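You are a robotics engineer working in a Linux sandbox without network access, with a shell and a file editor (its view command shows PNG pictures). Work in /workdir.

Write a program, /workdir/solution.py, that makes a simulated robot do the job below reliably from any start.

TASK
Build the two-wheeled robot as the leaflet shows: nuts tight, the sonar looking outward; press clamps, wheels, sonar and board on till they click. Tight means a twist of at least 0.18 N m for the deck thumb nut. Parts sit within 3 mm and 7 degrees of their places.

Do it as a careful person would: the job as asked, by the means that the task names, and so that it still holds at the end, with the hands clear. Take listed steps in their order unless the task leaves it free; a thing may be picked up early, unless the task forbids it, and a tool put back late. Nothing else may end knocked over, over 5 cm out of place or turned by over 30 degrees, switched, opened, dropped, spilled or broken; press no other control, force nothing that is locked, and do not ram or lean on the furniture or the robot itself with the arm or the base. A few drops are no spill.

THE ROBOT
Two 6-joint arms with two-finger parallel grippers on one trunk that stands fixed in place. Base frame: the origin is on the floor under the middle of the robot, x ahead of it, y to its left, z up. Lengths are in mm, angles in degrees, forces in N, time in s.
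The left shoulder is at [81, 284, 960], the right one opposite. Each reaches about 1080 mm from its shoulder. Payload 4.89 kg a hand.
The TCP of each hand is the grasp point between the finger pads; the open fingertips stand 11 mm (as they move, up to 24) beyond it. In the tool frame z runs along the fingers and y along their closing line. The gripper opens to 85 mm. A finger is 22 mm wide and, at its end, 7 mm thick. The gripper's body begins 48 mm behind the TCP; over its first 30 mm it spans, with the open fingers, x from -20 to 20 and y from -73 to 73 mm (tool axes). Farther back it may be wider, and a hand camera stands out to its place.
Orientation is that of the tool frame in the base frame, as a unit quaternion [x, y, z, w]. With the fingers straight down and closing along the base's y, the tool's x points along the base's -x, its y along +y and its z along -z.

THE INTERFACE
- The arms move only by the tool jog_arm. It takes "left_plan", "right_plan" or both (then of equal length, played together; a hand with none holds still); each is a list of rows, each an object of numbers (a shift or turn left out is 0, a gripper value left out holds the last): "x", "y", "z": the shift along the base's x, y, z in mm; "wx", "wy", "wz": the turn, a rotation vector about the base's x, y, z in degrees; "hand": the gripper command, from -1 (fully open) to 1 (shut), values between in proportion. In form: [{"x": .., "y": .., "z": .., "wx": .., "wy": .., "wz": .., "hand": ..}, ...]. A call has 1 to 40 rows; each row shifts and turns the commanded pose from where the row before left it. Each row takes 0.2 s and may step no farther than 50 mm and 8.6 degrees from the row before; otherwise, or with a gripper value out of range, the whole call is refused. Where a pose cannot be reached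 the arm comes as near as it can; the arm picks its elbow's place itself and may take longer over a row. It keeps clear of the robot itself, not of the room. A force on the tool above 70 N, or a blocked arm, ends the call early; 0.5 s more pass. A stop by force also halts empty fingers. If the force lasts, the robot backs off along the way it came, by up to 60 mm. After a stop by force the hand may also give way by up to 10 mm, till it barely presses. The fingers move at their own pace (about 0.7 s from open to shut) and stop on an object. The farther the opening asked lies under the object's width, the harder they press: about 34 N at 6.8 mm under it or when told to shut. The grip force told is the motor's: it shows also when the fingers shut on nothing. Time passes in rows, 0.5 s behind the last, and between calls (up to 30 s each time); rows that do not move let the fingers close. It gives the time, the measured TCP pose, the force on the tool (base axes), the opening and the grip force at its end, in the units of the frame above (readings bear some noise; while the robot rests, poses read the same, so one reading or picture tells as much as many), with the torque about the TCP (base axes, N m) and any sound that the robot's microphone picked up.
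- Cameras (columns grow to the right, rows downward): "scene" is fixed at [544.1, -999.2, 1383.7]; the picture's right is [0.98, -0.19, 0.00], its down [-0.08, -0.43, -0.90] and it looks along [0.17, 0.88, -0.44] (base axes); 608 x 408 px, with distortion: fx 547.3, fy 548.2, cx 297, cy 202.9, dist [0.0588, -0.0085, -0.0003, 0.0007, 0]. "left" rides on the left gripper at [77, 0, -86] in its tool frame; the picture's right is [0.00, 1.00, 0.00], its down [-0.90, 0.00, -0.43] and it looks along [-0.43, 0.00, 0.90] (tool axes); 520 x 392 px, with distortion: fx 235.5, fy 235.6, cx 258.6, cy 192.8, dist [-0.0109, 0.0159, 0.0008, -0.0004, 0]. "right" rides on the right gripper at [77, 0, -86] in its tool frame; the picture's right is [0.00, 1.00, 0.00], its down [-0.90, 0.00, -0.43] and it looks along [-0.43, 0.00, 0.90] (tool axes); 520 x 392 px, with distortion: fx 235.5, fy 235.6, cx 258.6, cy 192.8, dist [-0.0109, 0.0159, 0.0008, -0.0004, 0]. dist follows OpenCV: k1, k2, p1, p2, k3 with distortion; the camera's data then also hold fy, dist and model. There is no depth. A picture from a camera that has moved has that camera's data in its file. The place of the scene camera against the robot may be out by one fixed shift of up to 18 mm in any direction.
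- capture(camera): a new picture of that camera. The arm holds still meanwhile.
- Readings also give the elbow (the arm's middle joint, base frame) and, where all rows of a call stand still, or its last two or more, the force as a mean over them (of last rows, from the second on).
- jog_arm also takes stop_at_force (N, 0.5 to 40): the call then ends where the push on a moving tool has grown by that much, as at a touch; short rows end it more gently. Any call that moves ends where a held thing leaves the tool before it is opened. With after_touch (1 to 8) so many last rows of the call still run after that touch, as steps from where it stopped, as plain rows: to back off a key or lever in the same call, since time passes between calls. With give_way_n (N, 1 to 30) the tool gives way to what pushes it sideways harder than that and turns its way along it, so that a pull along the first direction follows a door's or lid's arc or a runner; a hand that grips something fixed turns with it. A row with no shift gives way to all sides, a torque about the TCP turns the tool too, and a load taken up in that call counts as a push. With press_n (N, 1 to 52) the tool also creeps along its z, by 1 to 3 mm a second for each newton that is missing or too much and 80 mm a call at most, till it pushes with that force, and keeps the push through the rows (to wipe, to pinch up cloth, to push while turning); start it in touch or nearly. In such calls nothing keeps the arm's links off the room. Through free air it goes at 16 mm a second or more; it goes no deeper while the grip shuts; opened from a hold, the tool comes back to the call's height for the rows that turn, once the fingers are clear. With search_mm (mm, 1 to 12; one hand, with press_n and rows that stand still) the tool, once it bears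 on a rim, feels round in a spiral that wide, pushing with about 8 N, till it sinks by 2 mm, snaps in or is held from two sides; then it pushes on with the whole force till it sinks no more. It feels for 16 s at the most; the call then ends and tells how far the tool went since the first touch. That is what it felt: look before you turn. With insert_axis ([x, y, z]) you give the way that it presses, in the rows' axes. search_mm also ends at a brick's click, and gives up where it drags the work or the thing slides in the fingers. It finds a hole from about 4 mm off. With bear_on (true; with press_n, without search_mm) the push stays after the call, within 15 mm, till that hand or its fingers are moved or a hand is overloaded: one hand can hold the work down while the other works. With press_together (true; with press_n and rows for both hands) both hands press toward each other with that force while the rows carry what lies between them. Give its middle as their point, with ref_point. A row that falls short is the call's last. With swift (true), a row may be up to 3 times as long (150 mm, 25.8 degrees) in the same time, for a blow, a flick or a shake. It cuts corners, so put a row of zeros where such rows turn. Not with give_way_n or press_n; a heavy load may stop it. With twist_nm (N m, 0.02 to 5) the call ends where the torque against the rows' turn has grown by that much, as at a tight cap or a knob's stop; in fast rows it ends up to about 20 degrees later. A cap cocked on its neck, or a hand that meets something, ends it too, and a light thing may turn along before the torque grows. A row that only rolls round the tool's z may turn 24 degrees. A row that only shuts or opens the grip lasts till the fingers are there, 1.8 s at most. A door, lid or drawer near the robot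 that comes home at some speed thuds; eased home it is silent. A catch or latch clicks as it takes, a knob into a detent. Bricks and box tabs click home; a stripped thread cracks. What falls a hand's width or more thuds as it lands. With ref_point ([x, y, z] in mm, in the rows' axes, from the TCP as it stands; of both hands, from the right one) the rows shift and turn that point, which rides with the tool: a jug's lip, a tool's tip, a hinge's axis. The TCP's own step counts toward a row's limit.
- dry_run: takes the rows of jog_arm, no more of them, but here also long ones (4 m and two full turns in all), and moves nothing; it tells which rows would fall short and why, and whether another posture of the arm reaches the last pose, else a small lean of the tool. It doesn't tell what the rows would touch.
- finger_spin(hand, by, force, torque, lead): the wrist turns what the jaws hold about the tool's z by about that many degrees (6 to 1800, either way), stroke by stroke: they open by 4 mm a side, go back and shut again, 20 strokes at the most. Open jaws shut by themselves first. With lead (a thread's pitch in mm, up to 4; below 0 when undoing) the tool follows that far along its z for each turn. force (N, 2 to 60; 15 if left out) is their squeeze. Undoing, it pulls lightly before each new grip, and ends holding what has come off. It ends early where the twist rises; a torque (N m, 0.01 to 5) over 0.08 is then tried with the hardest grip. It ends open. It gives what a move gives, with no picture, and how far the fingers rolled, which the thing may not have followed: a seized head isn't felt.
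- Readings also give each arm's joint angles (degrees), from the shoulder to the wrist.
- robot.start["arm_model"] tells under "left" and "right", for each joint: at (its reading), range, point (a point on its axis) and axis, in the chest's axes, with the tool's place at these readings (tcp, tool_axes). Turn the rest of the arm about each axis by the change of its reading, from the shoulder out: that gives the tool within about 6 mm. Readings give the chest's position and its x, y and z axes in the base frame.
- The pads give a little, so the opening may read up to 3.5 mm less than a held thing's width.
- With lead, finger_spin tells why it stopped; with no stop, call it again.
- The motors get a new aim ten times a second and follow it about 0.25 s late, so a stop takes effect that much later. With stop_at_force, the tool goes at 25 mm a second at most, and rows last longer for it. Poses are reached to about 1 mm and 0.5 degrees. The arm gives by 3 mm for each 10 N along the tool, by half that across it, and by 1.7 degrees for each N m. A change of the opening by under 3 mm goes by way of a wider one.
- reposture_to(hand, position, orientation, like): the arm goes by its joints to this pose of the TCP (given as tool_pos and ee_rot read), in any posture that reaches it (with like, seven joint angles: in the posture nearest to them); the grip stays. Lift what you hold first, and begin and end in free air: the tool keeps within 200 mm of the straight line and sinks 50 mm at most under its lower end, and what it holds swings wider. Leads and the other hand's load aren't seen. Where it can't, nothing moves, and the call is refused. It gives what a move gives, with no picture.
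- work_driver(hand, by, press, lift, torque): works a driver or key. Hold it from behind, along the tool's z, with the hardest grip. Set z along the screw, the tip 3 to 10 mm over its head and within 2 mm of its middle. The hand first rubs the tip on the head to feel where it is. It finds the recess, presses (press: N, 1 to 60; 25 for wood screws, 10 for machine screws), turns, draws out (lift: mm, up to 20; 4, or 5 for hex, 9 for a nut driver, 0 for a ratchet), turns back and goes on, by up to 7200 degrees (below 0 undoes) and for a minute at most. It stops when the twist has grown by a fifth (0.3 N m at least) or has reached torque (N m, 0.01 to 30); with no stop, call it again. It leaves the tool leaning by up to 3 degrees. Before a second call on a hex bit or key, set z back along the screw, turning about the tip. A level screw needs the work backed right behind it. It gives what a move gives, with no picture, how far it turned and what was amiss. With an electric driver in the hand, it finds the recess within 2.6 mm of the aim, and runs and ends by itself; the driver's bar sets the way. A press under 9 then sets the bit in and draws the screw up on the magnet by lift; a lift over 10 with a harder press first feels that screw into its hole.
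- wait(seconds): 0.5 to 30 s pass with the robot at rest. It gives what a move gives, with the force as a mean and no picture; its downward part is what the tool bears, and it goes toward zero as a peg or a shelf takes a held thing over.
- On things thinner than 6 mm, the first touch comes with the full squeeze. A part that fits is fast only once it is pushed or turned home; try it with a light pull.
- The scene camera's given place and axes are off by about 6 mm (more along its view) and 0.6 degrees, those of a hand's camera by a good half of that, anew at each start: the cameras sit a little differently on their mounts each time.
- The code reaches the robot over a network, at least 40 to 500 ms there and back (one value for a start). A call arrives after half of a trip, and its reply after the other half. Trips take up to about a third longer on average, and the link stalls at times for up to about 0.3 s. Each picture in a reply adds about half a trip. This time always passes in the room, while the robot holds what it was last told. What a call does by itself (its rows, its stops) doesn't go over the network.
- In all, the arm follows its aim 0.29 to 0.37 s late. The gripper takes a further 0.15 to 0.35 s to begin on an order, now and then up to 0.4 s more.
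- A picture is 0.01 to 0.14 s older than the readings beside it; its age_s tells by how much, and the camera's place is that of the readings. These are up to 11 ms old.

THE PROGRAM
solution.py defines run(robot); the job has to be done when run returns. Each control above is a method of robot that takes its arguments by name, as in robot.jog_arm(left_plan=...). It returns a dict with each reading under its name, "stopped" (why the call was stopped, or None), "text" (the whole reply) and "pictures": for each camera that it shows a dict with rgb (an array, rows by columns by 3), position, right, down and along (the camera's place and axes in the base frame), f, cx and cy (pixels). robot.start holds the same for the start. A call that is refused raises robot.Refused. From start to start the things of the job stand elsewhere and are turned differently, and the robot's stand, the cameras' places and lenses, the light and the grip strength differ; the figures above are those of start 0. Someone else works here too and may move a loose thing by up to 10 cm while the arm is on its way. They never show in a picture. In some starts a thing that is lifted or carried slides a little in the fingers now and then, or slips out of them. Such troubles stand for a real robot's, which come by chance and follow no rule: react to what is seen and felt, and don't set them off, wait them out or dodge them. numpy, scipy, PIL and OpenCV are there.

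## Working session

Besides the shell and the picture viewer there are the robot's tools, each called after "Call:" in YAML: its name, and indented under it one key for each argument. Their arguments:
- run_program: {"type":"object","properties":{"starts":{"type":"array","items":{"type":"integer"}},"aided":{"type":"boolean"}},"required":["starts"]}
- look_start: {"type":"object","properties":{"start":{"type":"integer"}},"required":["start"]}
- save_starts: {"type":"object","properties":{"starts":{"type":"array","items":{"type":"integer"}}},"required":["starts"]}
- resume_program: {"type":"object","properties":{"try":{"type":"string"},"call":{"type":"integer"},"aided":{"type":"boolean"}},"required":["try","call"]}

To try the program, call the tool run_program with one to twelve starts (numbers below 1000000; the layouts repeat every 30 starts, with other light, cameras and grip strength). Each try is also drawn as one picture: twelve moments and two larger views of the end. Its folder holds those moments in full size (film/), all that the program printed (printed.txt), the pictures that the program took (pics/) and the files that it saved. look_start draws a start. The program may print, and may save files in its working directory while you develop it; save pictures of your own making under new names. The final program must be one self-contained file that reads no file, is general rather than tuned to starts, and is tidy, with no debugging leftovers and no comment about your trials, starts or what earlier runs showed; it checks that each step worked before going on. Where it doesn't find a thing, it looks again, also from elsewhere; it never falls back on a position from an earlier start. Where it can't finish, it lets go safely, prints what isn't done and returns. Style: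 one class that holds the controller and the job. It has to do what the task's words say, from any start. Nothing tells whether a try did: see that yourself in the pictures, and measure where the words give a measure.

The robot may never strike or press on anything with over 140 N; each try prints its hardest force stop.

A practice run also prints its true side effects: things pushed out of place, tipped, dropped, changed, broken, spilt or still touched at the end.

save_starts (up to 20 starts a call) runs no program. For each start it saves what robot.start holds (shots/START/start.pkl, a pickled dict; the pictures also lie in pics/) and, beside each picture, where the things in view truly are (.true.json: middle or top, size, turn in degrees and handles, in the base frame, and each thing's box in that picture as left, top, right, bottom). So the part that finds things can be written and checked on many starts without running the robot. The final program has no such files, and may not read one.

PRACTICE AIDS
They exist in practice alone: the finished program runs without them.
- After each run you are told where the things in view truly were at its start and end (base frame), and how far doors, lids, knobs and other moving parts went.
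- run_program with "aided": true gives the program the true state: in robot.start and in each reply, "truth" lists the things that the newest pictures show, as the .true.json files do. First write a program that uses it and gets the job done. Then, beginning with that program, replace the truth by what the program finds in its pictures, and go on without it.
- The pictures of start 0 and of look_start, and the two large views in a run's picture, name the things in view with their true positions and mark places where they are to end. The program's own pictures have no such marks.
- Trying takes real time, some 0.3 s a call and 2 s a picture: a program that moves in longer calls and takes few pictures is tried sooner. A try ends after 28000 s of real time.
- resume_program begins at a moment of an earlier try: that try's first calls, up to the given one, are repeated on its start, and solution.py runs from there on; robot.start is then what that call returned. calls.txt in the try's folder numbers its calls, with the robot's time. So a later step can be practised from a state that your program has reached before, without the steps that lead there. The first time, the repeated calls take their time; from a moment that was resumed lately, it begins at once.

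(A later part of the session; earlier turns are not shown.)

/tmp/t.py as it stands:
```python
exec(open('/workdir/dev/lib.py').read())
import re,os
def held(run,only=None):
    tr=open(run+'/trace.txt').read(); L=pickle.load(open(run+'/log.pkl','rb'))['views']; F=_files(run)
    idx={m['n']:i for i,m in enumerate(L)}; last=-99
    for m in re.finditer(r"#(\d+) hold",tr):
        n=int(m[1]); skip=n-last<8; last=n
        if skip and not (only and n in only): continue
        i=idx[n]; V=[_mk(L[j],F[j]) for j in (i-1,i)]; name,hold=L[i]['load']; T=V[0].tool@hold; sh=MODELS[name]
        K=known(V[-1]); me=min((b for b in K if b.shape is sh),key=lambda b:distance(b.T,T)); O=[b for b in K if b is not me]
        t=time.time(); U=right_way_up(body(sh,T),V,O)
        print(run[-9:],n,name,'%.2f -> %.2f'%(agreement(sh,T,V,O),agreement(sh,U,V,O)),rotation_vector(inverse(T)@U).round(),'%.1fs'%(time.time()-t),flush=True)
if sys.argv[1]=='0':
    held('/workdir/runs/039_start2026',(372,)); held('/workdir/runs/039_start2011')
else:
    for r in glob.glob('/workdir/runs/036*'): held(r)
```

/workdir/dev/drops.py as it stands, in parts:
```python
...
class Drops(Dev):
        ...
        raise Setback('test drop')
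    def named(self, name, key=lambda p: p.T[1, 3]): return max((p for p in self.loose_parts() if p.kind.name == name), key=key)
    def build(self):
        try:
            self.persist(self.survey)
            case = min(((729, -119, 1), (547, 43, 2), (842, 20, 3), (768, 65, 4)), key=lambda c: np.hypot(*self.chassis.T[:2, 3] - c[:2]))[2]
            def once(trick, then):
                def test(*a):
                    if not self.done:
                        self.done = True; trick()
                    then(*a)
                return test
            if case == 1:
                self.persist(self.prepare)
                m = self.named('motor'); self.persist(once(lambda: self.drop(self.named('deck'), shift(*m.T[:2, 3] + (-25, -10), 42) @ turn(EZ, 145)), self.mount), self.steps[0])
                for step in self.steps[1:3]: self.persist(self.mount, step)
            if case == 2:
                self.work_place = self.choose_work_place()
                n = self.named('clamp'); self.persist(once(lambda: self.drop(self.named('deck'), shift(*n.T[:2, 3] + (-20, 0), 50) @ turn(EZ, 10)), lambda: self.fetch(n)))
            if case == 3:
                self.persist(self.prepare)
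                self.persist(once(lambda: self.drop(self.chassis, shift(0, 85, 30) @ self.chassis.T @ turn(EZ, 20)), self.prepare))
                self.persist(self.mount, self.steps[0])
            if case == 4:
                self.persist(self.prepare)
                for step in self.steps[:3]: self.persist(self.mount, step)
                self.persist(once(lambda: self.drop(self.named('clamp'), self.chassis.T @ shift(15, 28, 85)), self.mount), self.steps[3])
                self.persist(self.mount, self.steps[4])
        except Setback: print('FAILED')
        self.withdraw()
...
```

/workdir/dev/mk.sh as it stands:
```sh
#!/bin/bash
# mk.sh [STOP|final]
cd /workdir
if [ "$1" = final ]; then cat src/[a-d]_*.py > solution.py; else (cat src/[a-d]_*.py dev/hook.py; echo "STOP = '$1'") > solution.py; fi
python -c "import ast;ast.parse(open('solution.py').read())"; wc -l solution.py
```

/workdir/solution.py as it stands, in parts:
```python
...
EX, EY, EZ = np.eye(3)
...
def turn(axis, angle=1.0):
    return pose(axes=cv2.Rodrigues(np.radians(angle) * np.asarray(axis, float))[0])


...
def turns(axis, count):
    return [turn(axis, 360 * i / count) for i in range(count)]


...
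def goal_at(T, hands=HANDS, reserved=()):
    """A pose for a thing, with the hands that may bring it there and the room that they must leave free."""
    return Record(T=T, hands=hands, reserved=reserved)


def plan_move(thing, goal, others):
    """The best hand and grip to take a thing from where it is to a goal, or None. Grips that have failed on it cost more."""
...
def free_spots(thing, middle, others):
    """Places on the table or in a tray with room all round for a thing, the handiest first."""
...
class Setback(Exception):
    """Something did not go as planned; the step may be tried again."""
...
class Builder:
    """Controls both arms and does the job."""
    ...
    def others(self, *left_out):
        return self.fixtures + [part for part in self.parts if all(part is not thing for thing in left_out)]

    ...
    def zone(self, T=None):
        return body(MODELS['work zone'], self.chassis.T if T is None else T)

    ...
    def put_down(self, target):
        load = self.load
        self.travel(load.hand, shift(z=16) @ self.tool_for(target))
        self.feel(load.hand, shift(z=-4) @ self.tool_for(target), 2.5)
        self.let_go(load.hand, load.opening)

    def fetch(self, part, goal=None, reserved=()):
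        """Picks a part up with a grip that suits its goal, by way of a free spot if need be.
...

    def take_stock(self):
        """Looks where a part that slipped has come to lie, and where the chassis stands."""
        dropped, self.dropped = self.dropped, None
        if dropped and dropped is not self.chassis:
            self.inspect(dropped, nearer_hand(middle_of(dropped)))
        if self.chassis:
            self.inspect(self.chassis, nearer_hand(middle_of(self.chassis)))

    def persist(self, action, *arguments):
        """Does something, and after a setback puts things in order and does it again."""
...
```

```bash
cd /workdir && sed -i "s/right_way_up(body(sh,T),V,O)/right_way_up(Record(kind=KINDS[name],shape=sh,T=T),V,O)/" /tmp/t.py && OMP_NUM_THREADS=1 python /tmp/t.py 0 | grep clamp
python - <<'EOF'
s=open('dev/drops.py').read()
a=s.index("            if case == 1:"); b=s.index("            if case == 2:")
c=s.index("            if case == 3:"); d=s.index("            if case == 4:")
new='''            if case in (1, 3):
                self.persist(self.prepare); self.persist(self.mount, self.steps[1])
                c = self.named('clamp', lambda p: -p.T[1, 3]); self.parts = [p for p in self.parts]
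                def tip():
                    o = self.others(c); spot = next(free_spots(c, self.middle, [*o, self.zone()]))
                    T = min((spot @ y @ c.kind.rests[2] for y in turns(EZ, 8)), key=lambda T: (plan_move(c, goal_at(T), o) or Record(cost=99)).cost)
                    self.fetch(c, goal_at(T)); self.put_down(T)
                    c.T = T @ turn(EY, 90) if (T @ turn(EY, 90))[2, 2] > 0 else T @ turn(EY, -90)
                    self.dropped = c if case == 1 else None
                    self.choose_part = lambda *a: c
                    raise Setback('test tip')
                self.persist(once(tip, self.mount), self.steps[3])
'''
s=s[:a]+new+s[b:c]+s[d:]
s=s.replace("for step in self.steps[:3]: self.persist(self.mount, step)","for step in self.steps[1:3]: self.persist(self.mount, step)")
s=s.replace("    def named(self","    def take_stock(self):\n        if self.attempt > 3: raise RuntimeError('enough')\n        Builder.take_stock(self)\n    def named(self")
open('dev/drops.py','w').write(s)
EOF
dev/mk.sh && cat dev/drops.py >> solution.py && OMP_NUM_THREADS=1 python -c "exec(open('solution.py').read())"; rm -f trace.txt
```

```text
start2026 281 clamp 0.47 -> 0.47 [0. 0. 0.] 0.6s
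start2026 307 clamp 0.23 -> 0.48 [12. -2. 91.] 0.5s
start2026 372 clamp 0.29 -> 0.50 [13. -7. 92.] 0.5s
start2026 423 clamp 0.53 -> 0.70 [-1. 91. -1.] 0.5s
start2026 523 clamp 0.38 -> 0.51 [  0. -90.   1.] 0.5s
start2026 629 clamp 0.40 -> 0.53 [  1. -90.  -2.] 0.5s
start2026 727 clamp 0.39 -> 0.57 [-0. 89.  0.] 0.5s
start2026 827 clamp 0.26 -> 0.55 [ -1. -91.   1.] 0.5s
start2026 922 clamp 0.45 -> 0.56 [ 1. 89.  3.] 0.5s
start2026 1024 clamp 0.39 -> 0.54 [  1. -91.  -2.] 0.5s
1676 solution.py
```

Call:
run_program:
  starts: [2026,2022,2011,2018]
  aided: true

```text
start 2026: the program ran to its end; ended at 926 s after 391 calls; force stops 0; side effects: none; picture: runs/040_start2026/film.png
truly, at the start (base frame, mm): robot chassis middle [768.0, 65.0, 770.0], turned -130.0 degrees; drive motor middle [687.0, 250.0, 754.0], turned -92.0 degrees; deck pillar middle [833.0, 300.0, 760.0], turned -129.0 degrees; drive motor middle [675.0, -108.0, 754.0], turned -87.0 degrees; deck pillar middle [697.0, -172.0, 760.0], turned 27.0 degrees; battery pack middle [630.0, 76.0, 750.0], turned 80.0 degrees; top deck middle [873.0, 394.0, 757.0], turned 60.0 degrees; motor clamp middle [591.0, 313.0, 754.0], turned -160.0 degrees; motor clamp middle [866.0, -195.0, 756.0], turned -83.0 degrees; drive wheel middle [685.0, 367.0, 770.0], turned 72.0 degrees; drive wheel middle [675.0, -225.0, 770.0], turned 69.0 degrees; deck thumb nut middle [645.0, 318.0, 751.0], turned -122.0 degrees; deck thumb nut middle [580.0, -202.0, 747.0], turned -100.0 degrees; control board middle [584.0, 1.0, 749.0], turned 92.0 degrees; sonar head middle [755.0, -64.0, 751.0], turned 179.0 degrees; second robot tray middle [740.0, -155.0, 747.0], turned -90.0 degrees
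truly, at the end (base frame, mm): robot chassis middle [706.0, 72.0, 770.0], turned -90.0 degrees; drive motor middle [706.0, 105.0, 766.0], turned 66.0 degrees; deck pillar middle [833.0, 300.0, 760.0], turned -129.0 degrees; drive motor middle [706.0, 40.0, 766.0], turned 152.0 degrees; deck pillar middle [697.0, -172.0, 760.0], turned 27.0 degrees; battery pack middle [748.0, -148.0, 754.0], turned 90.0 degrees; top deck middle [873.0, 394.0, 757.0], turned 60.0 degrees; motor clamp middle [706.0, 98.0, 767.0], turned 91.0 degrees; motor clamp middle [706.0, 46.0, 767.0], turned 91.0 degrees; drive wheel middle [685.0, 367.0, 770.0], turned 71.0 degrees; drive wheel middle [675.0, -225.0, 770.0], turned 70.0 degrees; deck thumb nut middle [645.0, 318.0, 751.0], turned -122.0 degrees; deck thumb nut middle [580.0, -202.0, 747.0], turned -100.0 degrees; control board middle [584.0, 1.0, 749.0], turned 92.0 degrees; sonar head middle [778.0, -99.0, 751.0], turned -179.0 degrees; first robot tray middle [752.0, 298.0, 747.0], turned -89.0 degrees
Setback: the battery slipped out of the fingers.
Setback: test drop.
Setback: the clamp slipped out of the fingers.

start 2022: the program ran to its end; ended at 703 s after 301 calls; force stops 0; side effects: none; picture: runs/040_start2022/film.png
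truly, at the start (base frame, mm): robot chassis middle [842.0, 20.0, 770.0], turned -64.0 degrees; drive motor middle [725.0, 198.0, 754.0], turned -90.0 degrees; deck pillar middle [653.0, 312.0, 756.0], turned -132.0 degrees; drive motor middle [725.0, -159.0, 754.0], turned -87.0 degrees; deck pillar middle [734.0, -398.0, 756.0], turned 116.0 degrees; battery pack middle [634.0, 235.0, 750.0], turned 22.0 degrees; top deck middle [905.0, 298.0, 757.0], turned 72.0 degrees; motor clamp middle [671.0, 86.0, 754.0], turned 168.0 degrees; motor clamp middle [684.0, -3.0, 754.0], turned 13.0 degrees; drive wheel middle [725.0, 315.0, 770.0], turned 70.0 degrees; drive wheel middle [725.0, -275.0, 770.0], turned 69.0 degrees; deck thumb nut middle [707.0, 403.0, 747.0], turned -56.0 degrees; deck thumb nut middle [968.0, -272.0, 747.0], turned 172.0 degrees; control board middle [826.0, -324.0, 752.0], turned 84.0 degrees; sonar head middle [640.0, -202.0, 747.0], turned -141.0 degrees; second robot tray middle [790.0, -205.0, 747.0], turned -90.0 degrees
truly, at the end (base frame, mm): robot chassis middle [676.0, 22.0, 770.0], turned -90.0 degrees; drive motor middle [725.0, 198.0, 754.0], turned -90.0 degrees; deck pillar middle [653.0, 312.0, 756.0], turned -132.0 degrees; drive motor middle [676.0, -11.0, 766.0], turned -91.0 degrees; deck pillar middle [734.0, -398.0, 756.0], turned 116.0 degrees; battery pack middle [634.0, 235.0, 750.0], turned 22.0 degrees; top deck middle [905.0, 298.0, 757.0], turned 72.0 degrees; motor clamp middle [831.0, 181.0, 758.0], turned -180.0 degrees; motor clamp middle [676.0, -4.0, 767.0], turned -90.0 degrees; drive wheel middle [725.0, 315.0, 770.0], turned 70.0 degrees; deck thumb nut middle [707.0, 403.0, 747.0], turned -56.0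 degrees; deck thumb nut middle [968.0, -272.0, 747.0], turned 172.0 degrees; control board middle [826.0, -324.0, 752.0], turned 84.0 degrees; sonar head middle [640.0, -202.0, 747.0], turned -141.0 degrees; first robot tray middle [790.0, 245.0, 747.0], turned -90.0 degrees; second robot tray middle [790.0, -205.0, 747.0], turned -90.0 degrees
Setback: test tip.
Setback: the clamp does not go in.

start 2011: the program ran to its end; ended at 602 s after 235 calls; force stops 0; side effects: none; picture: runs/040_start2011/film.png
truly, at the start (base frame, mm): robot chassis middle [729.0, -119.0, 770.0], turned -90.0 degrees; drive motor middle [625.0, 98.0, 754.0], turned -96.0 degrees; deck pillar middle [774.0, 314.0, 756.0], turned 65.0 degrees; drive motor middle [625.0, -258.0, 754.0], turned -87.0 degrees; deck pillar middle [588.0, -461.0, 756.0], turned 126.0 degrees; battery pack middle [528.0, 171.0, 750.0], turned 88.0 degrees; top deck middle [563.0, -44.0, 746.0], turned 48.0 degrees; motor clamp middle [684.0, 205.0, 758.0], turned -134.0 degrees; motor clamp middle [700.0, -375.0, 758.0], turned 130.0 degrees; drive wheel middle [625.0, 215.0, 770.0], turned 72.0 degrees; drive wheel middle [625.0, -375.0, 770.0], turned 69.0 degrees; deck thumb nut middle [594.0, 175.0, 751.0], turned 90.0 degrees; deck thumb nut middle [739.0, -437.0, 747.0], turned -155.0 degrees; control board middle [923.0, -387.0, 749.0], turned -6.0 degrees; sonar head middle [534.0, -318.0, 747.0], turned -90.0 degrees; second robot tray middle [690.0, -305.0, 747.0], turned -90.0 degrees
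truly, at the end (base frame, mm): robot chassis middle [612.0, -81.0, 770.0], turned -90.0 degrees; drive motor middle [625.0, 98.0, 754.0], turned -96.0 degrees; deck pillar middle [774.0, 314.0, 756.0], turned 65.0 degrees; drive motor middle [613.0, -113.0, 766.0], turned -91.0 degrees; deck pillar middle [588.0, -461.0, 756.0], turned 126.0 degrees; battery pack middle [528.0, 171.0, 750.0], turned 88.0 degrees; top deck middle [610.0, 340.0, 746.0], turned 90.0 degrees; motor clamp middle [684.0, 205.0, 758.0], turned -134.0 degrees; motor clamp middle [612.0, -107.0, 767.0], turned 89.0 degrees; drive wheel middle [625.0, 215.0, 770.0], turned 72.0 degrees; drive wheel middle [625.0, -375.0, 770.0], turned 69.0 degrees; deck thumb nut middle [594.0, 175.0, 751.0], turned 90.0 degrees; deck thumb nut middle [739.0, -437.0, 747.0], turned -155.0 degrees; control board middle [923.0, -387.0, 749.0], turned -6.0 degrees; sonar head middle [534.0, -318.0, 747.0], turned -90.0 degrees; second robot tray middle [690.0, -305.0, 747.0], turned -90.0 degrees
Setback: test tip.

start 2018: the program ran to its end; ended at 247 s after 115 calls; force stops 0; side effects: none; picture: runs/040_start2018/film.png
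truly, at the start (base frame, mm): robot chassis middle [547.0, 43.0, 770.0], turned 69.0 degrees; drive motor middle [594.0, 277.0, 754.0], turned -88.0 degrees; deck pillar middle [495.0, 156.0, 756.0], turned -115.0 degrees; drive motor middle [593.0, -111.0, 754.0], turned -87.0 degrees; deck pillar middle [545.0, -68.0, 760.0], turned 123.0 degrees; battery pack middle [707.0, 101.0, 750.0], turned -34.0 degrees; top deck middle [743.0, 386.0, 758.0], turned 107.0 degrees; motor clamp middle [741.0, 248.0, 758.0], turned -85.0 degrees; motor clamp middle [592.0, -317.0, 754.0], turned 47.0 degrees; drive wheel middle [590.0, 393.0, 770.0], turned 72.0 degrees; drive wheel middle [593.0, -227.0, 770.0], turned 68.0 degrees; deck thumb nut middle [493.0, 387.0, 747.0], turned 53.0 degrees; deck thumb nut middle [488.0, -134.0, 747.0], turned 46.0 degrees; control board middle [687.0, -74.0, 753.0], turned 104.0 degrees; sonar head middle [766.0, 7.0, 747.0], turned -101.0 degrees; second robot tray middle [658.0, -157.0, 747.0], turned -90.0 degrees
truly, at the end (base frame, mm): robot chassis middle [547.0, 43.0, 770.0], turned 69.0 degrees; drive motor middle [594.0, 277.0, 754.0], turned -88.0 degrees; deck pillar middle [495.0, 156.0, 756.0], turned -115.0 degrees; drive motor middle [593.0, -111.0, 754.0], turned -87.0 degrees; deck pillar middle [545.0, -68.0, 760.0], turned 123.0 degrees; battery pack middle [707.0, 101.0, 750.0], turned -34.0 degrees; motor clamp middle [716.0, 164.0, 754.0], turned 0.0 degrees; motor clamp middle [592.0, -317.0, 754.0], turned 47.0 degrees; drive wheel middle [593.0, -227.0, 770.0], turned 68.0 degrees; deck thumb nut middle [493.0, 387.0, 747.0], turned 53.0 degrees; deck thumb nut middle [488.0, -134.0, 747.0], turned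 46.0 degrees; control board middle [687.0, -74.0, 753.0], turned 104.0 degrees; sonar head middle [766.0, 7.0, 747.0], turned -101.0 degrees; first robot tray middle [657.0, 325.0, 747.0], turned -88.0 degrees; second robot tray middle [658.0, -157.0, 747.0], turned -90.0 degrees
Setback: test drop.
```

```bash
cd /workdir && dev/mk.sh final && rm -rf dev/src_final3 && cp -r src dev/src_final3 && diff <(cat dev/src_final2/[a-d]_*.py) solution.py | grep '^>' | cut -c1-170; grep -n -i -E "truth|open\(|pickle|debug|trial|start [0-9]|TODO" solution.py; awk 'length>160' solution.py | wc -l; OMP_NUM_THREADS=1 python -c "exec(open('solution.py').read())"
```

```text
1588 solution.py
>             grips.append(Record(T=T, width=width, rank=rank, cost=0.9 * rank + 0.6 * abs(aside)))
>             [(EX, 28.2, (0, 0, 8), 3), (EX, 28.2, (0, 0, 8), -1), (EX, 28.2, (0, 0, 0), 0), (EY, 22, (0, 0, 8), 3),
>              (EY, 22, (9, 0, 3), 0), (EZ, 28.4, (9, 0, 0), 0)], 2),
> def right_way_up(part, views, others):
>     """A part's pose. A clamp has much the same outline any way up, so it is turned if that fits the views clearly better."""
>     if part.kind.name != 'clamp':
>         return part.T
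>     ways = [about @ tipped for about in turns(EY, 4) for tipped in (np.eye(4), turn(EX, 90), turn(EZ, 90))]
>     fits = [close_fit(part.shape, part.T @ way, views, others) for way in ways]
>     best = max(fits, key=merit_of)
>     return best.T if best.merit > max(BELIEVABLE, fits[0].merit + 0.025) else part.T
> 
> 
>     """The best hand and grip to take a thing from where it is to a goal, or None. Grips that have failed on it cost more."""
>             cost = grip.cost + thing.failures.count((hand, grip.rank))
>             options.append((cost + stances[1].min() + stances[3].min(), cost, hand, grip, *stances))
>     for least, cost, hand, grip, picks, pick_efforts, puts, put_efforts in sorted(options, key=lambda option: option[0]):
>         put = pick and best_stance(hand, puts, put_efforts, grip.width, at_goal, (10, 6), bound - cost - pick.cost)
>             bound = cost + pick.cost + put.cost
>     places = [middle + (x, y, 0) for x in range(-160, 201, 20) for y in range(-440, 441, 20)]
>     """A pose at a free spot, and the move there, from which a thing can go on to its goal, if it has one; or None."""
>             onward = plan and (plan_move(Record(**{**vars(thing), 'T': T}), goal, others) if goal else plan)
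>             if self.width(load.hand) < max(load.grip.width - 6, load.grip.width / 3):
>                     self.parts.append(Record(kind=kind, shape=kind.shape, T=found.T, seat=None, failures=[]))
>         load.part.T = slid_fit(load.part, tool @ shift(z=tip_length(load.grip.width) - 5), views, self.others(load.part))
>     def doubt_hold(self):
>         """Marks the grip as one that has failed, and checks that the carried part is the way up that it was taken to be."""
>         load = self.load
>         load.part.failures.append((load.hand, load.grip.rank))
>         views = [self.look(hand) for hand in HANDS]
>         change = inverse(load.part.T) @ right_way_up(load.part, views, self.others(load.part))
>         load.hold, load.origin = load.hold @ change, load.origin @ change
> 
>         try:
>             self.close_on(hand, part.T @ grip.T, grip.width)
>         except Setback:
>             part.failures.append((hand, grip.rank))
>             raise
>         self.load = Record(hand=hand, part=part, hold=hold, grip=grip, opening=plan.put.opening, origin=self.tool(hand) @ hold)
>                 spots = list(itertools.islice(free_spots(part, self.middle, [*others, *reserved, self.zone(), self.zone(self.work_place)]), 12))
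>                 spot, plan = plan_stopover(part, goal, spots, others) or plan_stopover(part, None, spots, others) or (None, None)
>         self.doubt_hold()
>             views = self.inspect(dropped, nearer_hand(middle_of(dropped)))
>             dropped.T = right_way_up(dropped, views, self.others(dropped))
>                 self.persist(self.mount, step)
>                 if step.kind.name == 'nut':
>                     self.persist(self.tighten, step.part)
>                 step.done = True
822:            trial = view_from(view, T)
823:            ray = point - trial.camera[:3, 3]
825:            rated.append((in_sight(trial, probes, blockers).mean() * spread / np.linalg.norm(ray), T))
0
```

Call:
run_program:
  starts: [2001,2004,2006,2009,2012,2017,2021,2027]
  aided: false

```text
start 2001: the program ran to its end; ended at 1589 s after 636 calls; force stops 0; side effects: none; picture: runs/041_start2001/film.png
truly, at the start (base frame, mm): robot chassis middle [765.0, -28.0, 770.0], turned -88.0 degrees; drive motor middle [725.0, 149.0, 754.0], turned -91.0 degrees; deck pillar middle [654.0, 245.0, 756.0], turned -127.0 degrees; drive motor middle [725.0, -208.0, 754.0], turned -87.0 degrees; deck pillar middle [745.0, 54.0, 756.0], turned 161.0 degrees; battery pack middle [839.0, 69.0, 750.0], turned -1.0 degrees; top deck middle [878.0, 262.0, 758.0], turned -64.0 degrees; motor clamp middle [891.0, -72.0, 754.0], turned 115.0 degrees; motor clamp middle [638.0, 46.0, 754.0], turned 81.0 degrees; drive wheel middle [725.0, 265.0, 770.0], turned 70.0 degrees; drive wheel middle [725.0, -325.0, 770.0], turned 69.0 degrees; deck thumb nut middle [738.0, 356.0, 747.0], turned 137.0 degrees; deck thumb nut middle [663.0, -381.0, 747.0],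 turned 160.0 degrees; control board middle [958.0, -296.0, 749.0], turned 91.0 degrees; sonar head middle [637.0, -70.0, 747.0], turned 154.0 degrees; second robot tray middle [790.0, -255.0, 747.0], turned -90.0 degrees
truly, at the end (base frame, mm): robot chassis middle [680.0, -31.0, 770.0], turned -91.0 degrees; deck pillar middle [644.0, -30.0, 768.0], turned -124.0 degrees; deck pillar middle [744.0, -31.0, 768.0], turned -174.0 degrees; battery pack middle [715.0, -31.0, 762.0], turned 89.0 degrees; top deck middle [694.0, -31.0, 790.0], turned -92.0 degrees; motor clamp middle [681.0, -5.0, 767.0], turned 90.0 degrees; drive wheel middle [681.0, 27.0, 766.0], turned 164.0 degrees; drive wheel middle [680.0, -89.0, 766.0], turned 179.0 degrees; deck thumb nut middle [744.0, -32.0, 796.0], turned 98.0 degrees; deck thumb nut middle [644.0, -31.0, 796.0], turned 110.0 degrees; control board middle [694.0, -31.0, 800.0], turned 89.0 degrees; sonar head middle [608.0, -30.0, 771.0], turned -90.0 degrees; second robot tray middle [790.0, -255.0, 747.0], turned -90.0 degrees
A nut withstood 0.25 N m.
A nut withstood 0.25 N m.

start 2004: the program ran to its end; ended at 1499 s after 592 calls; force stops 0; side effects: none; picture: runs/041_start2004/film.png
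truly, at the start (base frame, mm): robot chassis middle [822.0, 71.0, 770.0], turned 89.0 degrees; drive motor middle [725.0, 198.0, 754.0], turned -92.0 degrees; deck pillar middle [698.0, 28.0, 756.0], turned -30.0 degrees; drive motor middle [725.0, -158.0, 754.0], turned -91.0 degrees; deck pillar middle [630.0, 20.0, 756.0], turned 116.0 degrees; battery pack middle [881.0, -33.0, 750.0], turned -161.0 degrees; top deck middle [900.0, 338.0, 757.0], turned -175.0 degrees; motor clamp middle [766.0, 156.0, 758.0], turned -46.0 degrees; motor clamp middle [776.0, -16.0, 754.0], turned 175.0 degrees; drive wheel middle [725.0, 315.0, 770.0], turned 70.0 degrees; drive wheel middle [725.0, -275.0, 770.0], turned 70.0 degrees; deck thumb nut middle [752.0, 274.0, 751.0], turned -118.0 degrees; deck thumb nut middle [898.0, -170.0, 751.0], turned 157.0 degrees; control board middle [854.0, -100.0, 753.0], turned -88.0 degrees; sonar head middle [676.0, 88.0, 747.0], turned -145.0 degrees; second robot tray middle [790.0, -205.0, 747.0], turned -90.0 degrees
truly, at the end (base frame, mm): robot chassis middle [683.0, 22.0, 770.0], turned -89.0 degrees; drive motor middle [682.0, 54.0, 766.0], turned 91.0 degrees; deck pillar middle [647.0, 21.0, 768.0], turned -7.0 degrees; drive motor middle [684.0, -11.0, 766.0], turned 92.0 degrees; deck pillar middle [747.0, 23.0, 768.0], turned 101.0 degrees; battery pack middle [718.0, 22.0, 762.0], turned -89.0 degrees; top deck middle [697.0, 22.0, 790.0], turned -88.0 degrees; motor clamp middle [682.0, 48.0, 767.0], turned 91.0 degrees; drive wheel middle [681.0, 80.0, 766.0], turned 148.0 degrees; drive wheel middle [685.0, -37.0, 766.0], turned 56.0 degrees; deck thumb nut middle [647.0, 21.0, 796.0], turned -129.0 degrees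; deck thumb nut middle [747.0, 23.0, 796.0], turned 176.0 degrees; control board middle [697.0, 22.0, 800.0], turned -88.0 degrees; sonar head middle [611.0, 20.0, 771.0], turned -88.0 degrees; first robot tray middle [790.0, 245.0, 747.0], turned -90.0 degrees; second robot tray middle [790.0, -205.0, 747.0], turned -90.0 degrees
A nut withstood 0.25 N m.
A nut withstood 0.25 N m.

start 2006: the program ran to its end; ended at 1782 s after 690 calls; force stops 0; side effects: none; picture: runs/041_start2006/film.png
truly, at the start (base frame, mm): robot chassis middle [762.0, -51.0, 770.0], turned -84.0 degrees; drive motor middle [684.0, 193.0, 754.0], turned -90.0 degrees; deck pillar middle [651.0, 165.0, 760.0], turned 141.0 degrees; drive motor middle [675.0, -209.0, 754.0], turned -87.0 degrees; deck pillar middle [623.0, 2.0, 756.0], turned -152.0 degrees; battery pack middle [819.0, 163.0, 754.0], turned 1.0 degrees; top deck middle [803.0, 232.0, 757.0], turned -82.0 degrees; motor clamp middle [786.0, 44.0, 754.0], turned 127.0 degrees; motor clamp middle [878.0, -265.0, 754.0], turned 0.0 degrees; drive wheel middle [683.0, 309.0, 770.0], turned 69.0 degrees; drive wheel middle [675.0, -325.0, 770.0], turned 69.0 degrees; deck thumb nut middle [684.0, 67.0, 747.0], turned -84.0 degrees; deck thumb nut middle [600.0, -270.0, 747.0], turned -109.0 degrees; control board middle [626.0, -63.0, 749.0], turned -124.0 degrees; sonar head middle [662.0, -386.0, 747.0], turned 80.0 degrees; second robot tray middle [740.0, -255.0, 747.0], turned -90.0 degrees
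truly, at the end (base frame, mm): robot chassis middle [632.0, -8.0, 770.0], turned -90.0 degrees; drive motor middle [633.0, 25.0, 766.0], turned 90.0 degrees; deck pillar middle [696.0, -7.0, 768.0], turned 145.0 degrees; drive motor middle [632.0, -40.0, 766.0], turned 92.0 degrees; deck pillar middle [596.0, -7.0, 768.0], turned -132.0 degrees; battery pack middle [668.0, -7.0, 762.0], turned 90.0 degrees; top deck middle [646.0, -7.0, 790.0], turned -90.0 degrees; motor clamp middle [632.0, 18.0, 767.0], turned 90.0 degrees; motor clamp middle [632.0, -34.0, 767.0], turned 90.0 degrees; drive wheel middle [632.0, 51.0, 766.0], turned 168.0 degrees; drive wheel middle [632.0, -65.0, 766.0], turned 179.0 degrees; deck thumb nut middle [696.0, -7.0, 796.0], turned -79.0 degrees; deck thumb nut middle [596.0, -8.0, 796.0], turned -92.0 degrees; control board middle [646.0, -7.0, 800.0], turned -90.0 degrees; sonar head middle [560.0, -8.0, 770.0], turned -89.0 degrees; second robot tray middle [740.0, -255.0, 747.0], turned -90.0 degrees
Setback: the motor slipped out of the fingers.
A nut withstood 0.25 N m.
A nut withstood 0.25 N m.

start 2009: the program ran to its end; ended at 1823 s after 752 calls; force stops 0; side effects: none; picture: runs/041_start2009/film.png
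truly, at the start (base frame, mm): robot chassis middle [660.0, -32.0, 770.0], turned 146.0 degrees; drive motor middle [625.0, 148.0, 754.0], turned -91.0 degrees; deck pillar middle [584.0, 136.0, 760.0], turned 79.0 degrees; drive motor middle [631.0, -214.0, 754.0], turned -87.0 degrees; deck pillar middle [793.0, 60.0, 756.0], turned 170.0 degrees; battery pack middle [725.0, 214.0, 754.0], turned -39.0 degrees; top deck middle [742.0, 327.0, 754.0], turned 160.0 degrees; motor clamp middle [864.0, 203.0, 754.0], turned -168.0 degrees; motor clamp middle [688.0, -318.0, 758.0], turned -4.0 degrees; drive wheel middle [625.0, 265.0, 770.0], turned 70.0 degrees; drive wheel middle [630.0, -331.0, 770.0], turned 68.0 degrees; deck thumb nut middle [525.0, 159.0, 747.0], turned 115.0 degrees; deck thumb nut middle [530.0, -244.0, 747.0], turned 87.0 degrees; control board middle [662.0, -377.0, 752.0], turned -101.0 degrees; sonar head middle [878.0, -338.0, 747.0], turned 39.0 degrees; first robot tray middle [690.0, 195.0, 747.0], turned -90.0 degrees
truly, at the end (base frame, mm): robot chassis middle [608.0, -35.0, 770.0], turned -88.0 degrees; deck pillar middle [572.0, -35.0, 768.0], turned 87.0 degrees; deck pillar middle [671.0, -33.0, 768.0], turned 176.0 degrees; battery pack middle [643.0, -34.0, 762.0], turned -89.0 degrees; top deck middle [621.0, -34.0, 790.0], turned 91.0 degrees; motor clamp middle [607.0, -9.0, 767.0], turned 92.0 degrees; motor clamp middle [609.0, -61.0, 767.0], turned 92.0 degrees; drive wheel middle [606.0, 23.0, 766.0], turned 23.0 degrees; drive wheel middle [609.0, -92.0, 766.0], turned 179.0 degrees; deck thumb nut middle [572.0, -36.0, 796.0], turned 64.0 degrees; deck thumb nut middle [672.0, -33.0, 796.0], turned 94.0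 degrees; control board middle [621.0, -34.0, 800.0], turned -88.0 degrees; sonar head middle [536.0, -36.0, 770.0], turned -88.0 degrees; second robot tray middle [695.0, -261.0, 747.0], turned -90.0 degrees; first robot tray middle [690.0, 195.0, 747.0], turned -90.0 degrees
A nut withstood 0.21 N m.
A nut withstood 0.25 N m.
Setback: the board slipped out of the fingers.

start 2012: the program ran to its end; ended at 1487 s after 592 calls; force stops 0; side effects: none; picture: runs/041_start2012/film.png
truly, at the start (base frame, mm): robot chassis middle [678.0, 25.0, 770.0], turned -80.0 degrees; drive motor middle [575.0, 198.0, 754.0], turned -90.0 degrees; deck pillar middle [530.0, 379.0, 756.0], turned 125.0 degrees; drive motor middle [556.0, -169.0, 754.0], turned -90.0 degrees; deck pillar middle [817.0, -275.0, 756.0], turned -105.0 degrees; battery pack middle [664.0, 165.0, 754.0], turned 25.0 degrees; top deck middle [824.0, 268.0, 752.0], turned 79.0 degrees; motor clamp middle [740.0, 188.0, 758.0], turned 85.0 degrees; motor clamp middle [633.0, -170.0, 758.0], turned 109.0 degrees; drive wheel middle [575.0, 315.0, 770.0], turned 69.0 degrees; drive wheel middle [551.0, -285.0, 770.0], turned 67.0 degrees; deck thumb nut middle [553.0, 80.0, 747.0], turned 73.0 degrees; deck thumb nut middle [496.0, 23.0, 747.0], turned 8.0 degrees; control board middle [707.0, -273.0, 753.0], turned -111.0 degrees; sonar head middle [694.0, -73.0, 747.0], turned 2.0 degrees; first robot tray middle [640.0, 245.0, 747.0], turned -90.0 degrees
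truly, at the end (base frame, mm): robot chassis middle [612.0, 16.0, 770.0], turned -91.0 degrees; deck pillar middle [576.0, 16.0, 768.0], turned 123.0 degrees; deck pillar middle [676.0, 15.0, 768.0], turned -102.0 degrees; battery pack middle [647.0, 15.0, 762.0], turned 89.0 degrees; top deck middle [626.0, 15.0, 790.0], turned 89.0 degrees; motor clamp middle [613.0, 42.0, 767.0], turned 89.0 degrees; motor clamp middle [612.0, -10.0, 767.0], turned -91.0 degrees; drive wheel middle [613.0, 74.0, 766.0], turned 60.0 degrees; drive wheel middle [611.0, -42.0, 766.0], turned 164.0 degrees; deck thumb nut middle [676.0, 15.0, 796.0], turned 55.0 degrees; deck thumb nut middle [576.0, 17.0, 796.0], turned -13.0 degrees; control board middle [626.0, 15.0, 800.0], turned -91.0 degrees; sonar head middle [540.0, 17.0, 770.0], turned -91.0 degrees; first robot tray middle [640.0, 245.0, 747.0], turned -90.0 degrees; second robot tray middle [619.0, -218.0, 747.0], turned -92.0 degrees
A nut withstood 0.25 N m.
A nut withstood 0.25 N m.

start 2017: the program ran to its end; ended at 1639 s after 627 calls; force stops 0; side effects: none; picture: runs/041_start2017/film.png
truly, at the start (base frame, mm): robot chassis middle [748.0, 45.0, 770.0], turned -95.0 degrees; drive motor middle [619.0, 215.0, 754.0], turned -92.0 degrees; deck pillar middle [682.0, -46.0, 756.0], turned 37.0 degrees; drive motor middle [615.0, -158.0, 754.0], turned -86.0 degrees; deck pillar middle [619.0, 23.0, 756.0], turned 122.0 degrees; battery pack middle [707.0, 217.0, 754.0], turned 57.0 degrees; top deck middle [819.0, 320.0, 756.0], turned 8.0 degrees; motor clamp middle [574.0, 173.0, 758.0], turned 3.0 degrees; motor clamp middle [726.0, -354.0, 754.0], turned 139.0 degrees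; drive wheel middle [624.0, 332.0, 770.0], turned 67.0 degrees; drive wheel middle [618.0, -275.0, 770.0], turned 70.0 degrees; deck thumb nut middle [564.0, 104.0, 747.0], turned -141.0 degrees; deck thumb nut middle [549.0, 32.0, 747.0], turned -118.0 degrees; control board middle [755.0, -273.0, 753.0], turned -17.0 degrees; sonar head middle [595.0, -378.0, 747.0], turned -162.0 degrees; second robot tray middle [681.0, -203.0, 747.0], turned -89.0 degrees
truly, at the end (base frame, mm): robot chassis middle [668.0, 30.0, 770.0], turned -89.0 degrees; drive motor middle [668.0, 62.0, 766.0], turned 91.0 degrees; deck pillar middle [633.0, 29.0, 768.0], turned 73.0 degrees; drive motor middle [669.0, -2.0, 766.0], turned 91.0 degrees; deck pillar middle [732.0, 31.0, 768.0], turned 102.0 degrees; battery pack middle [703.0, 31.0, 762.0], turned 91.0 degrees; top deck middle [682.0, 30.0, 790.0], turned 91.0 degrees; motor clamp middle [668.0, 56.0, 767.0], turned -89.0 degrees; motor clamp middle [669.0, 4.0, 767.0], turned -90.0 degrees; drive wheel middle [667.0, 88.0, 766.0], turned 29.0 degrees; drive wheel middle [669.0, -28.0, 766.0], turned 16.0 degrees; deck thumb nut middle [732.0, 31.0, 796.0], turned -159.0 degrees; deck thumb nut middle [632.0, 29.0, 796.0], turned -129.0 degrees; control board middle [682.0, 30.0, 800.0], turned -90.0 degrees; sonar head middle [596.0, 29.0, 770.0], turned -88.0 degrees; first robot tray middle [686.0, 259.0, 747.0], turned -93.0 degrees
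A nut withstood 0.25 N m.
A nut withstood 0.25 N m.

start 2021: the program ran to its end; ended at 1779 s after 671 calls; force stops 0; side effects: none; picture: runs/041_start2021/film.png
truly, at the start (base frame, mm): robot chassis middle [831.0, 32.0, 770.0], turned -6.0 degrees; drive motor middle [663.0, 197.0, 754.0], turned -90.0 degrees; deck pillar middle [670.0, 261.0, 760.0], turned 64.0 degrees; drive motor middle [693.0, -140.0, 754.0], turned -83.0 degrees; deck pillar middle [625.0, -193.0, 756.0], turned 14.0 degrees; battery pack middle [752.0, 166.0, 754.0], turned -104.0 degrees; top deck middle [777.0, 339.0, 756.0], turned -56.0 degrees; motor clamp middle [605.0, 429.0, 754.0], turned 32.0 degrees; motor clamp middle [782.0, -354.0, 754.0], turned 143.0 degrees; drive wheel middle [662.0, 313.0, 770.0], turned 72.0 degrees; drive wheel middle [695.0, -256.0, 770.0], turned 69.0 degrees; deck thumb nut middle [944.0, 303.0, 747.0], turned -26.0 degrees; deck thumb nut middle [651.0, -117.0, 751.0], turned 91.0 degrees; control board middle [799.0, -259.0, 753.0], turned 154.0 degrees; sonar head middle [695.0, -5.0, 747.0], turned 115.0 degrees; second robot tray middle [759.0, -185.0, 747.0], turned -89.0 degrees
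truly, at the end (base frame, mm): robot chassis middle [630.0, 28.0, 770.0], turned -89.0 degrees; drive motor middle [629.0, 60.0, 766.0], turned 51.0 degrees; deck pillar middle [693.0, 29.0, 768.0], turned 83.0 degrees; drive motor middle [631.0, -5.0, 766.0], turned 92.0 degrees; deck pillar middle [594.0, 27.0, 768.0], turned 12.0 degrees; battery pack middle [664.0, 29.0, 762.0], turned -89.0 degrees; top deck middle [643.0, 28.0, 790.0], turned -89.0 degrees; motor clamp middle [629.0, 54.0, 767.0], turned -89.0 degrees; motor clamp middle [630.0, 2.0, 767.0], turned -89.0 degrees; drive wheel middle [628.0, 85.0, 766.0], turned 43.0 degrees; drive wheel middle [631.0, -31.0, 766.0], turned 16.0 degrees; deck thumb nut middle [694.0, 29.0, 796.0], turned -69.0 degrees; deck thumb nut middle [594.0, 27.0, 796.0], turned 109.0 degrees; control board middle [643.0, 28.0, 800.0], turned 91.0 degrees; sonar head middle [558.0, 26.0, 770.0], turned -89.0 degrees; first robot tray middle [727.0, 244.0, 747.0], turned -89.0 degrees
A nut withstood 0.21 N m.
A nut withstood 0.21 N m.

start 2027: the program ran to its end; ended at 1647 s after 627 calls; force stops 0; side effects: none; picture: runs/041_start2027/film.png
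truly, at the start (base frame, mm): robot chassis middle [720.0, -130.0, 770.0], turned -90.0 degrees; drive motor middle [637.0, 59.0, 754.0], turned -86.0 degrees; deck pillar middle [669.0, 73.0, 760.0], turned -156.0 degrees; drive motor middle [617.0, -323.0, 754.0], turned -72.0 degrees; deck pillar middle [561.0, -178.0, 756.0], turned -118.0 degrees; battery pack middle [581.0, -124.0, 750.0], turned 15.0 degrees; top deck middle [795.0, 190.0, 758.0], turned -91.0 degrees; motor clamp middle [818.0, -40.0, 754.0], turned 79.0 degrees; motor clamp middle [771.0, -196.0, 751.0], turned -147.0 degrees; drive wheel middle [628.0, 175.0, 770.0], turned 75.0 degrees; drive wheel middle [641.0, -437.0, 770.0], turned 80.0 degrees; deck thumb nut middle [552.0, 95.0, 747.0], turned -18.0 degrees; deck thumb nut middle [611.0, -403.0, 751.0], turned -165.0 degrees; control board middle [618.0, -475.0, 753.0], turned 103.0 degrees; sonar head middle [738.0, -350.0, 751.0], turned -155.0 degrees; second robot tray middle [690.0, -355.0, 747.0], turned -78.0 degrees
truly, at the end (base frame, mm): robot chassis middle [669.0, -111.0, 770.0], turned -88.0 degrees; deck pillar middle [733.0, -108.0, 768.0], turned 173.0 degrees; drive motor middle [670.0, -143.0, 766.0], turned 91.0 degrees; deck pillar middle [633.0, -111.0, 768.0], turned -141.0 degrees; battery pack middle [704.0, -110.0, 762.0], turned -88.0 degrees; top deck middle [683.0, -110.0, 790.0], turned -88.0 degrees; motor clamp middle [668.0, -85.0, 767.0], turned 92.0 degrees; motor clamp middle [670.0, -137.0, 767.0], turned -89.0 degrees; drive wheel middle [666.0, -53.0, 766.0], turned 93.0 degrees; drive wheel middle [671.0, -169.0, 766.0], turned 17.0 degrees; deck thumb nut middle [633.0, -112.0,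 796.0], turned -50.0 degrees; deck thumb nut middle [733.0, -109.0, 796.0], turned -172.0 degrees; control board middle [683.0, -110.0, 800.0], turned 92.0 degrees; sonar head middle [597.0, -113.0, 771.0], turned -88.0 degrees; second robot tray middle [690.0, -355.0, 747.0], turned -78.0 degrees; first robot tray middle [698.0, 110.0, 747.0], turned -85.0 degrees
Setback: the motor slipped out of the fingers.
Setback: the deck slipped out of the fingers.
A nut withstood 0.21 N m.
A nut withstood 0.25 N m.
```

```bash
cd /workdir; wc -l solution.py; md5sum solution.py; ls; python -c "import ast;ast.parse(open('solution.py').read())"
```

```text
1588 solution.py
5e0b9588d0aac64805eb5e01600a0dec  solution.py
dev
pics
runs
shots
solution.py
src
start0
```

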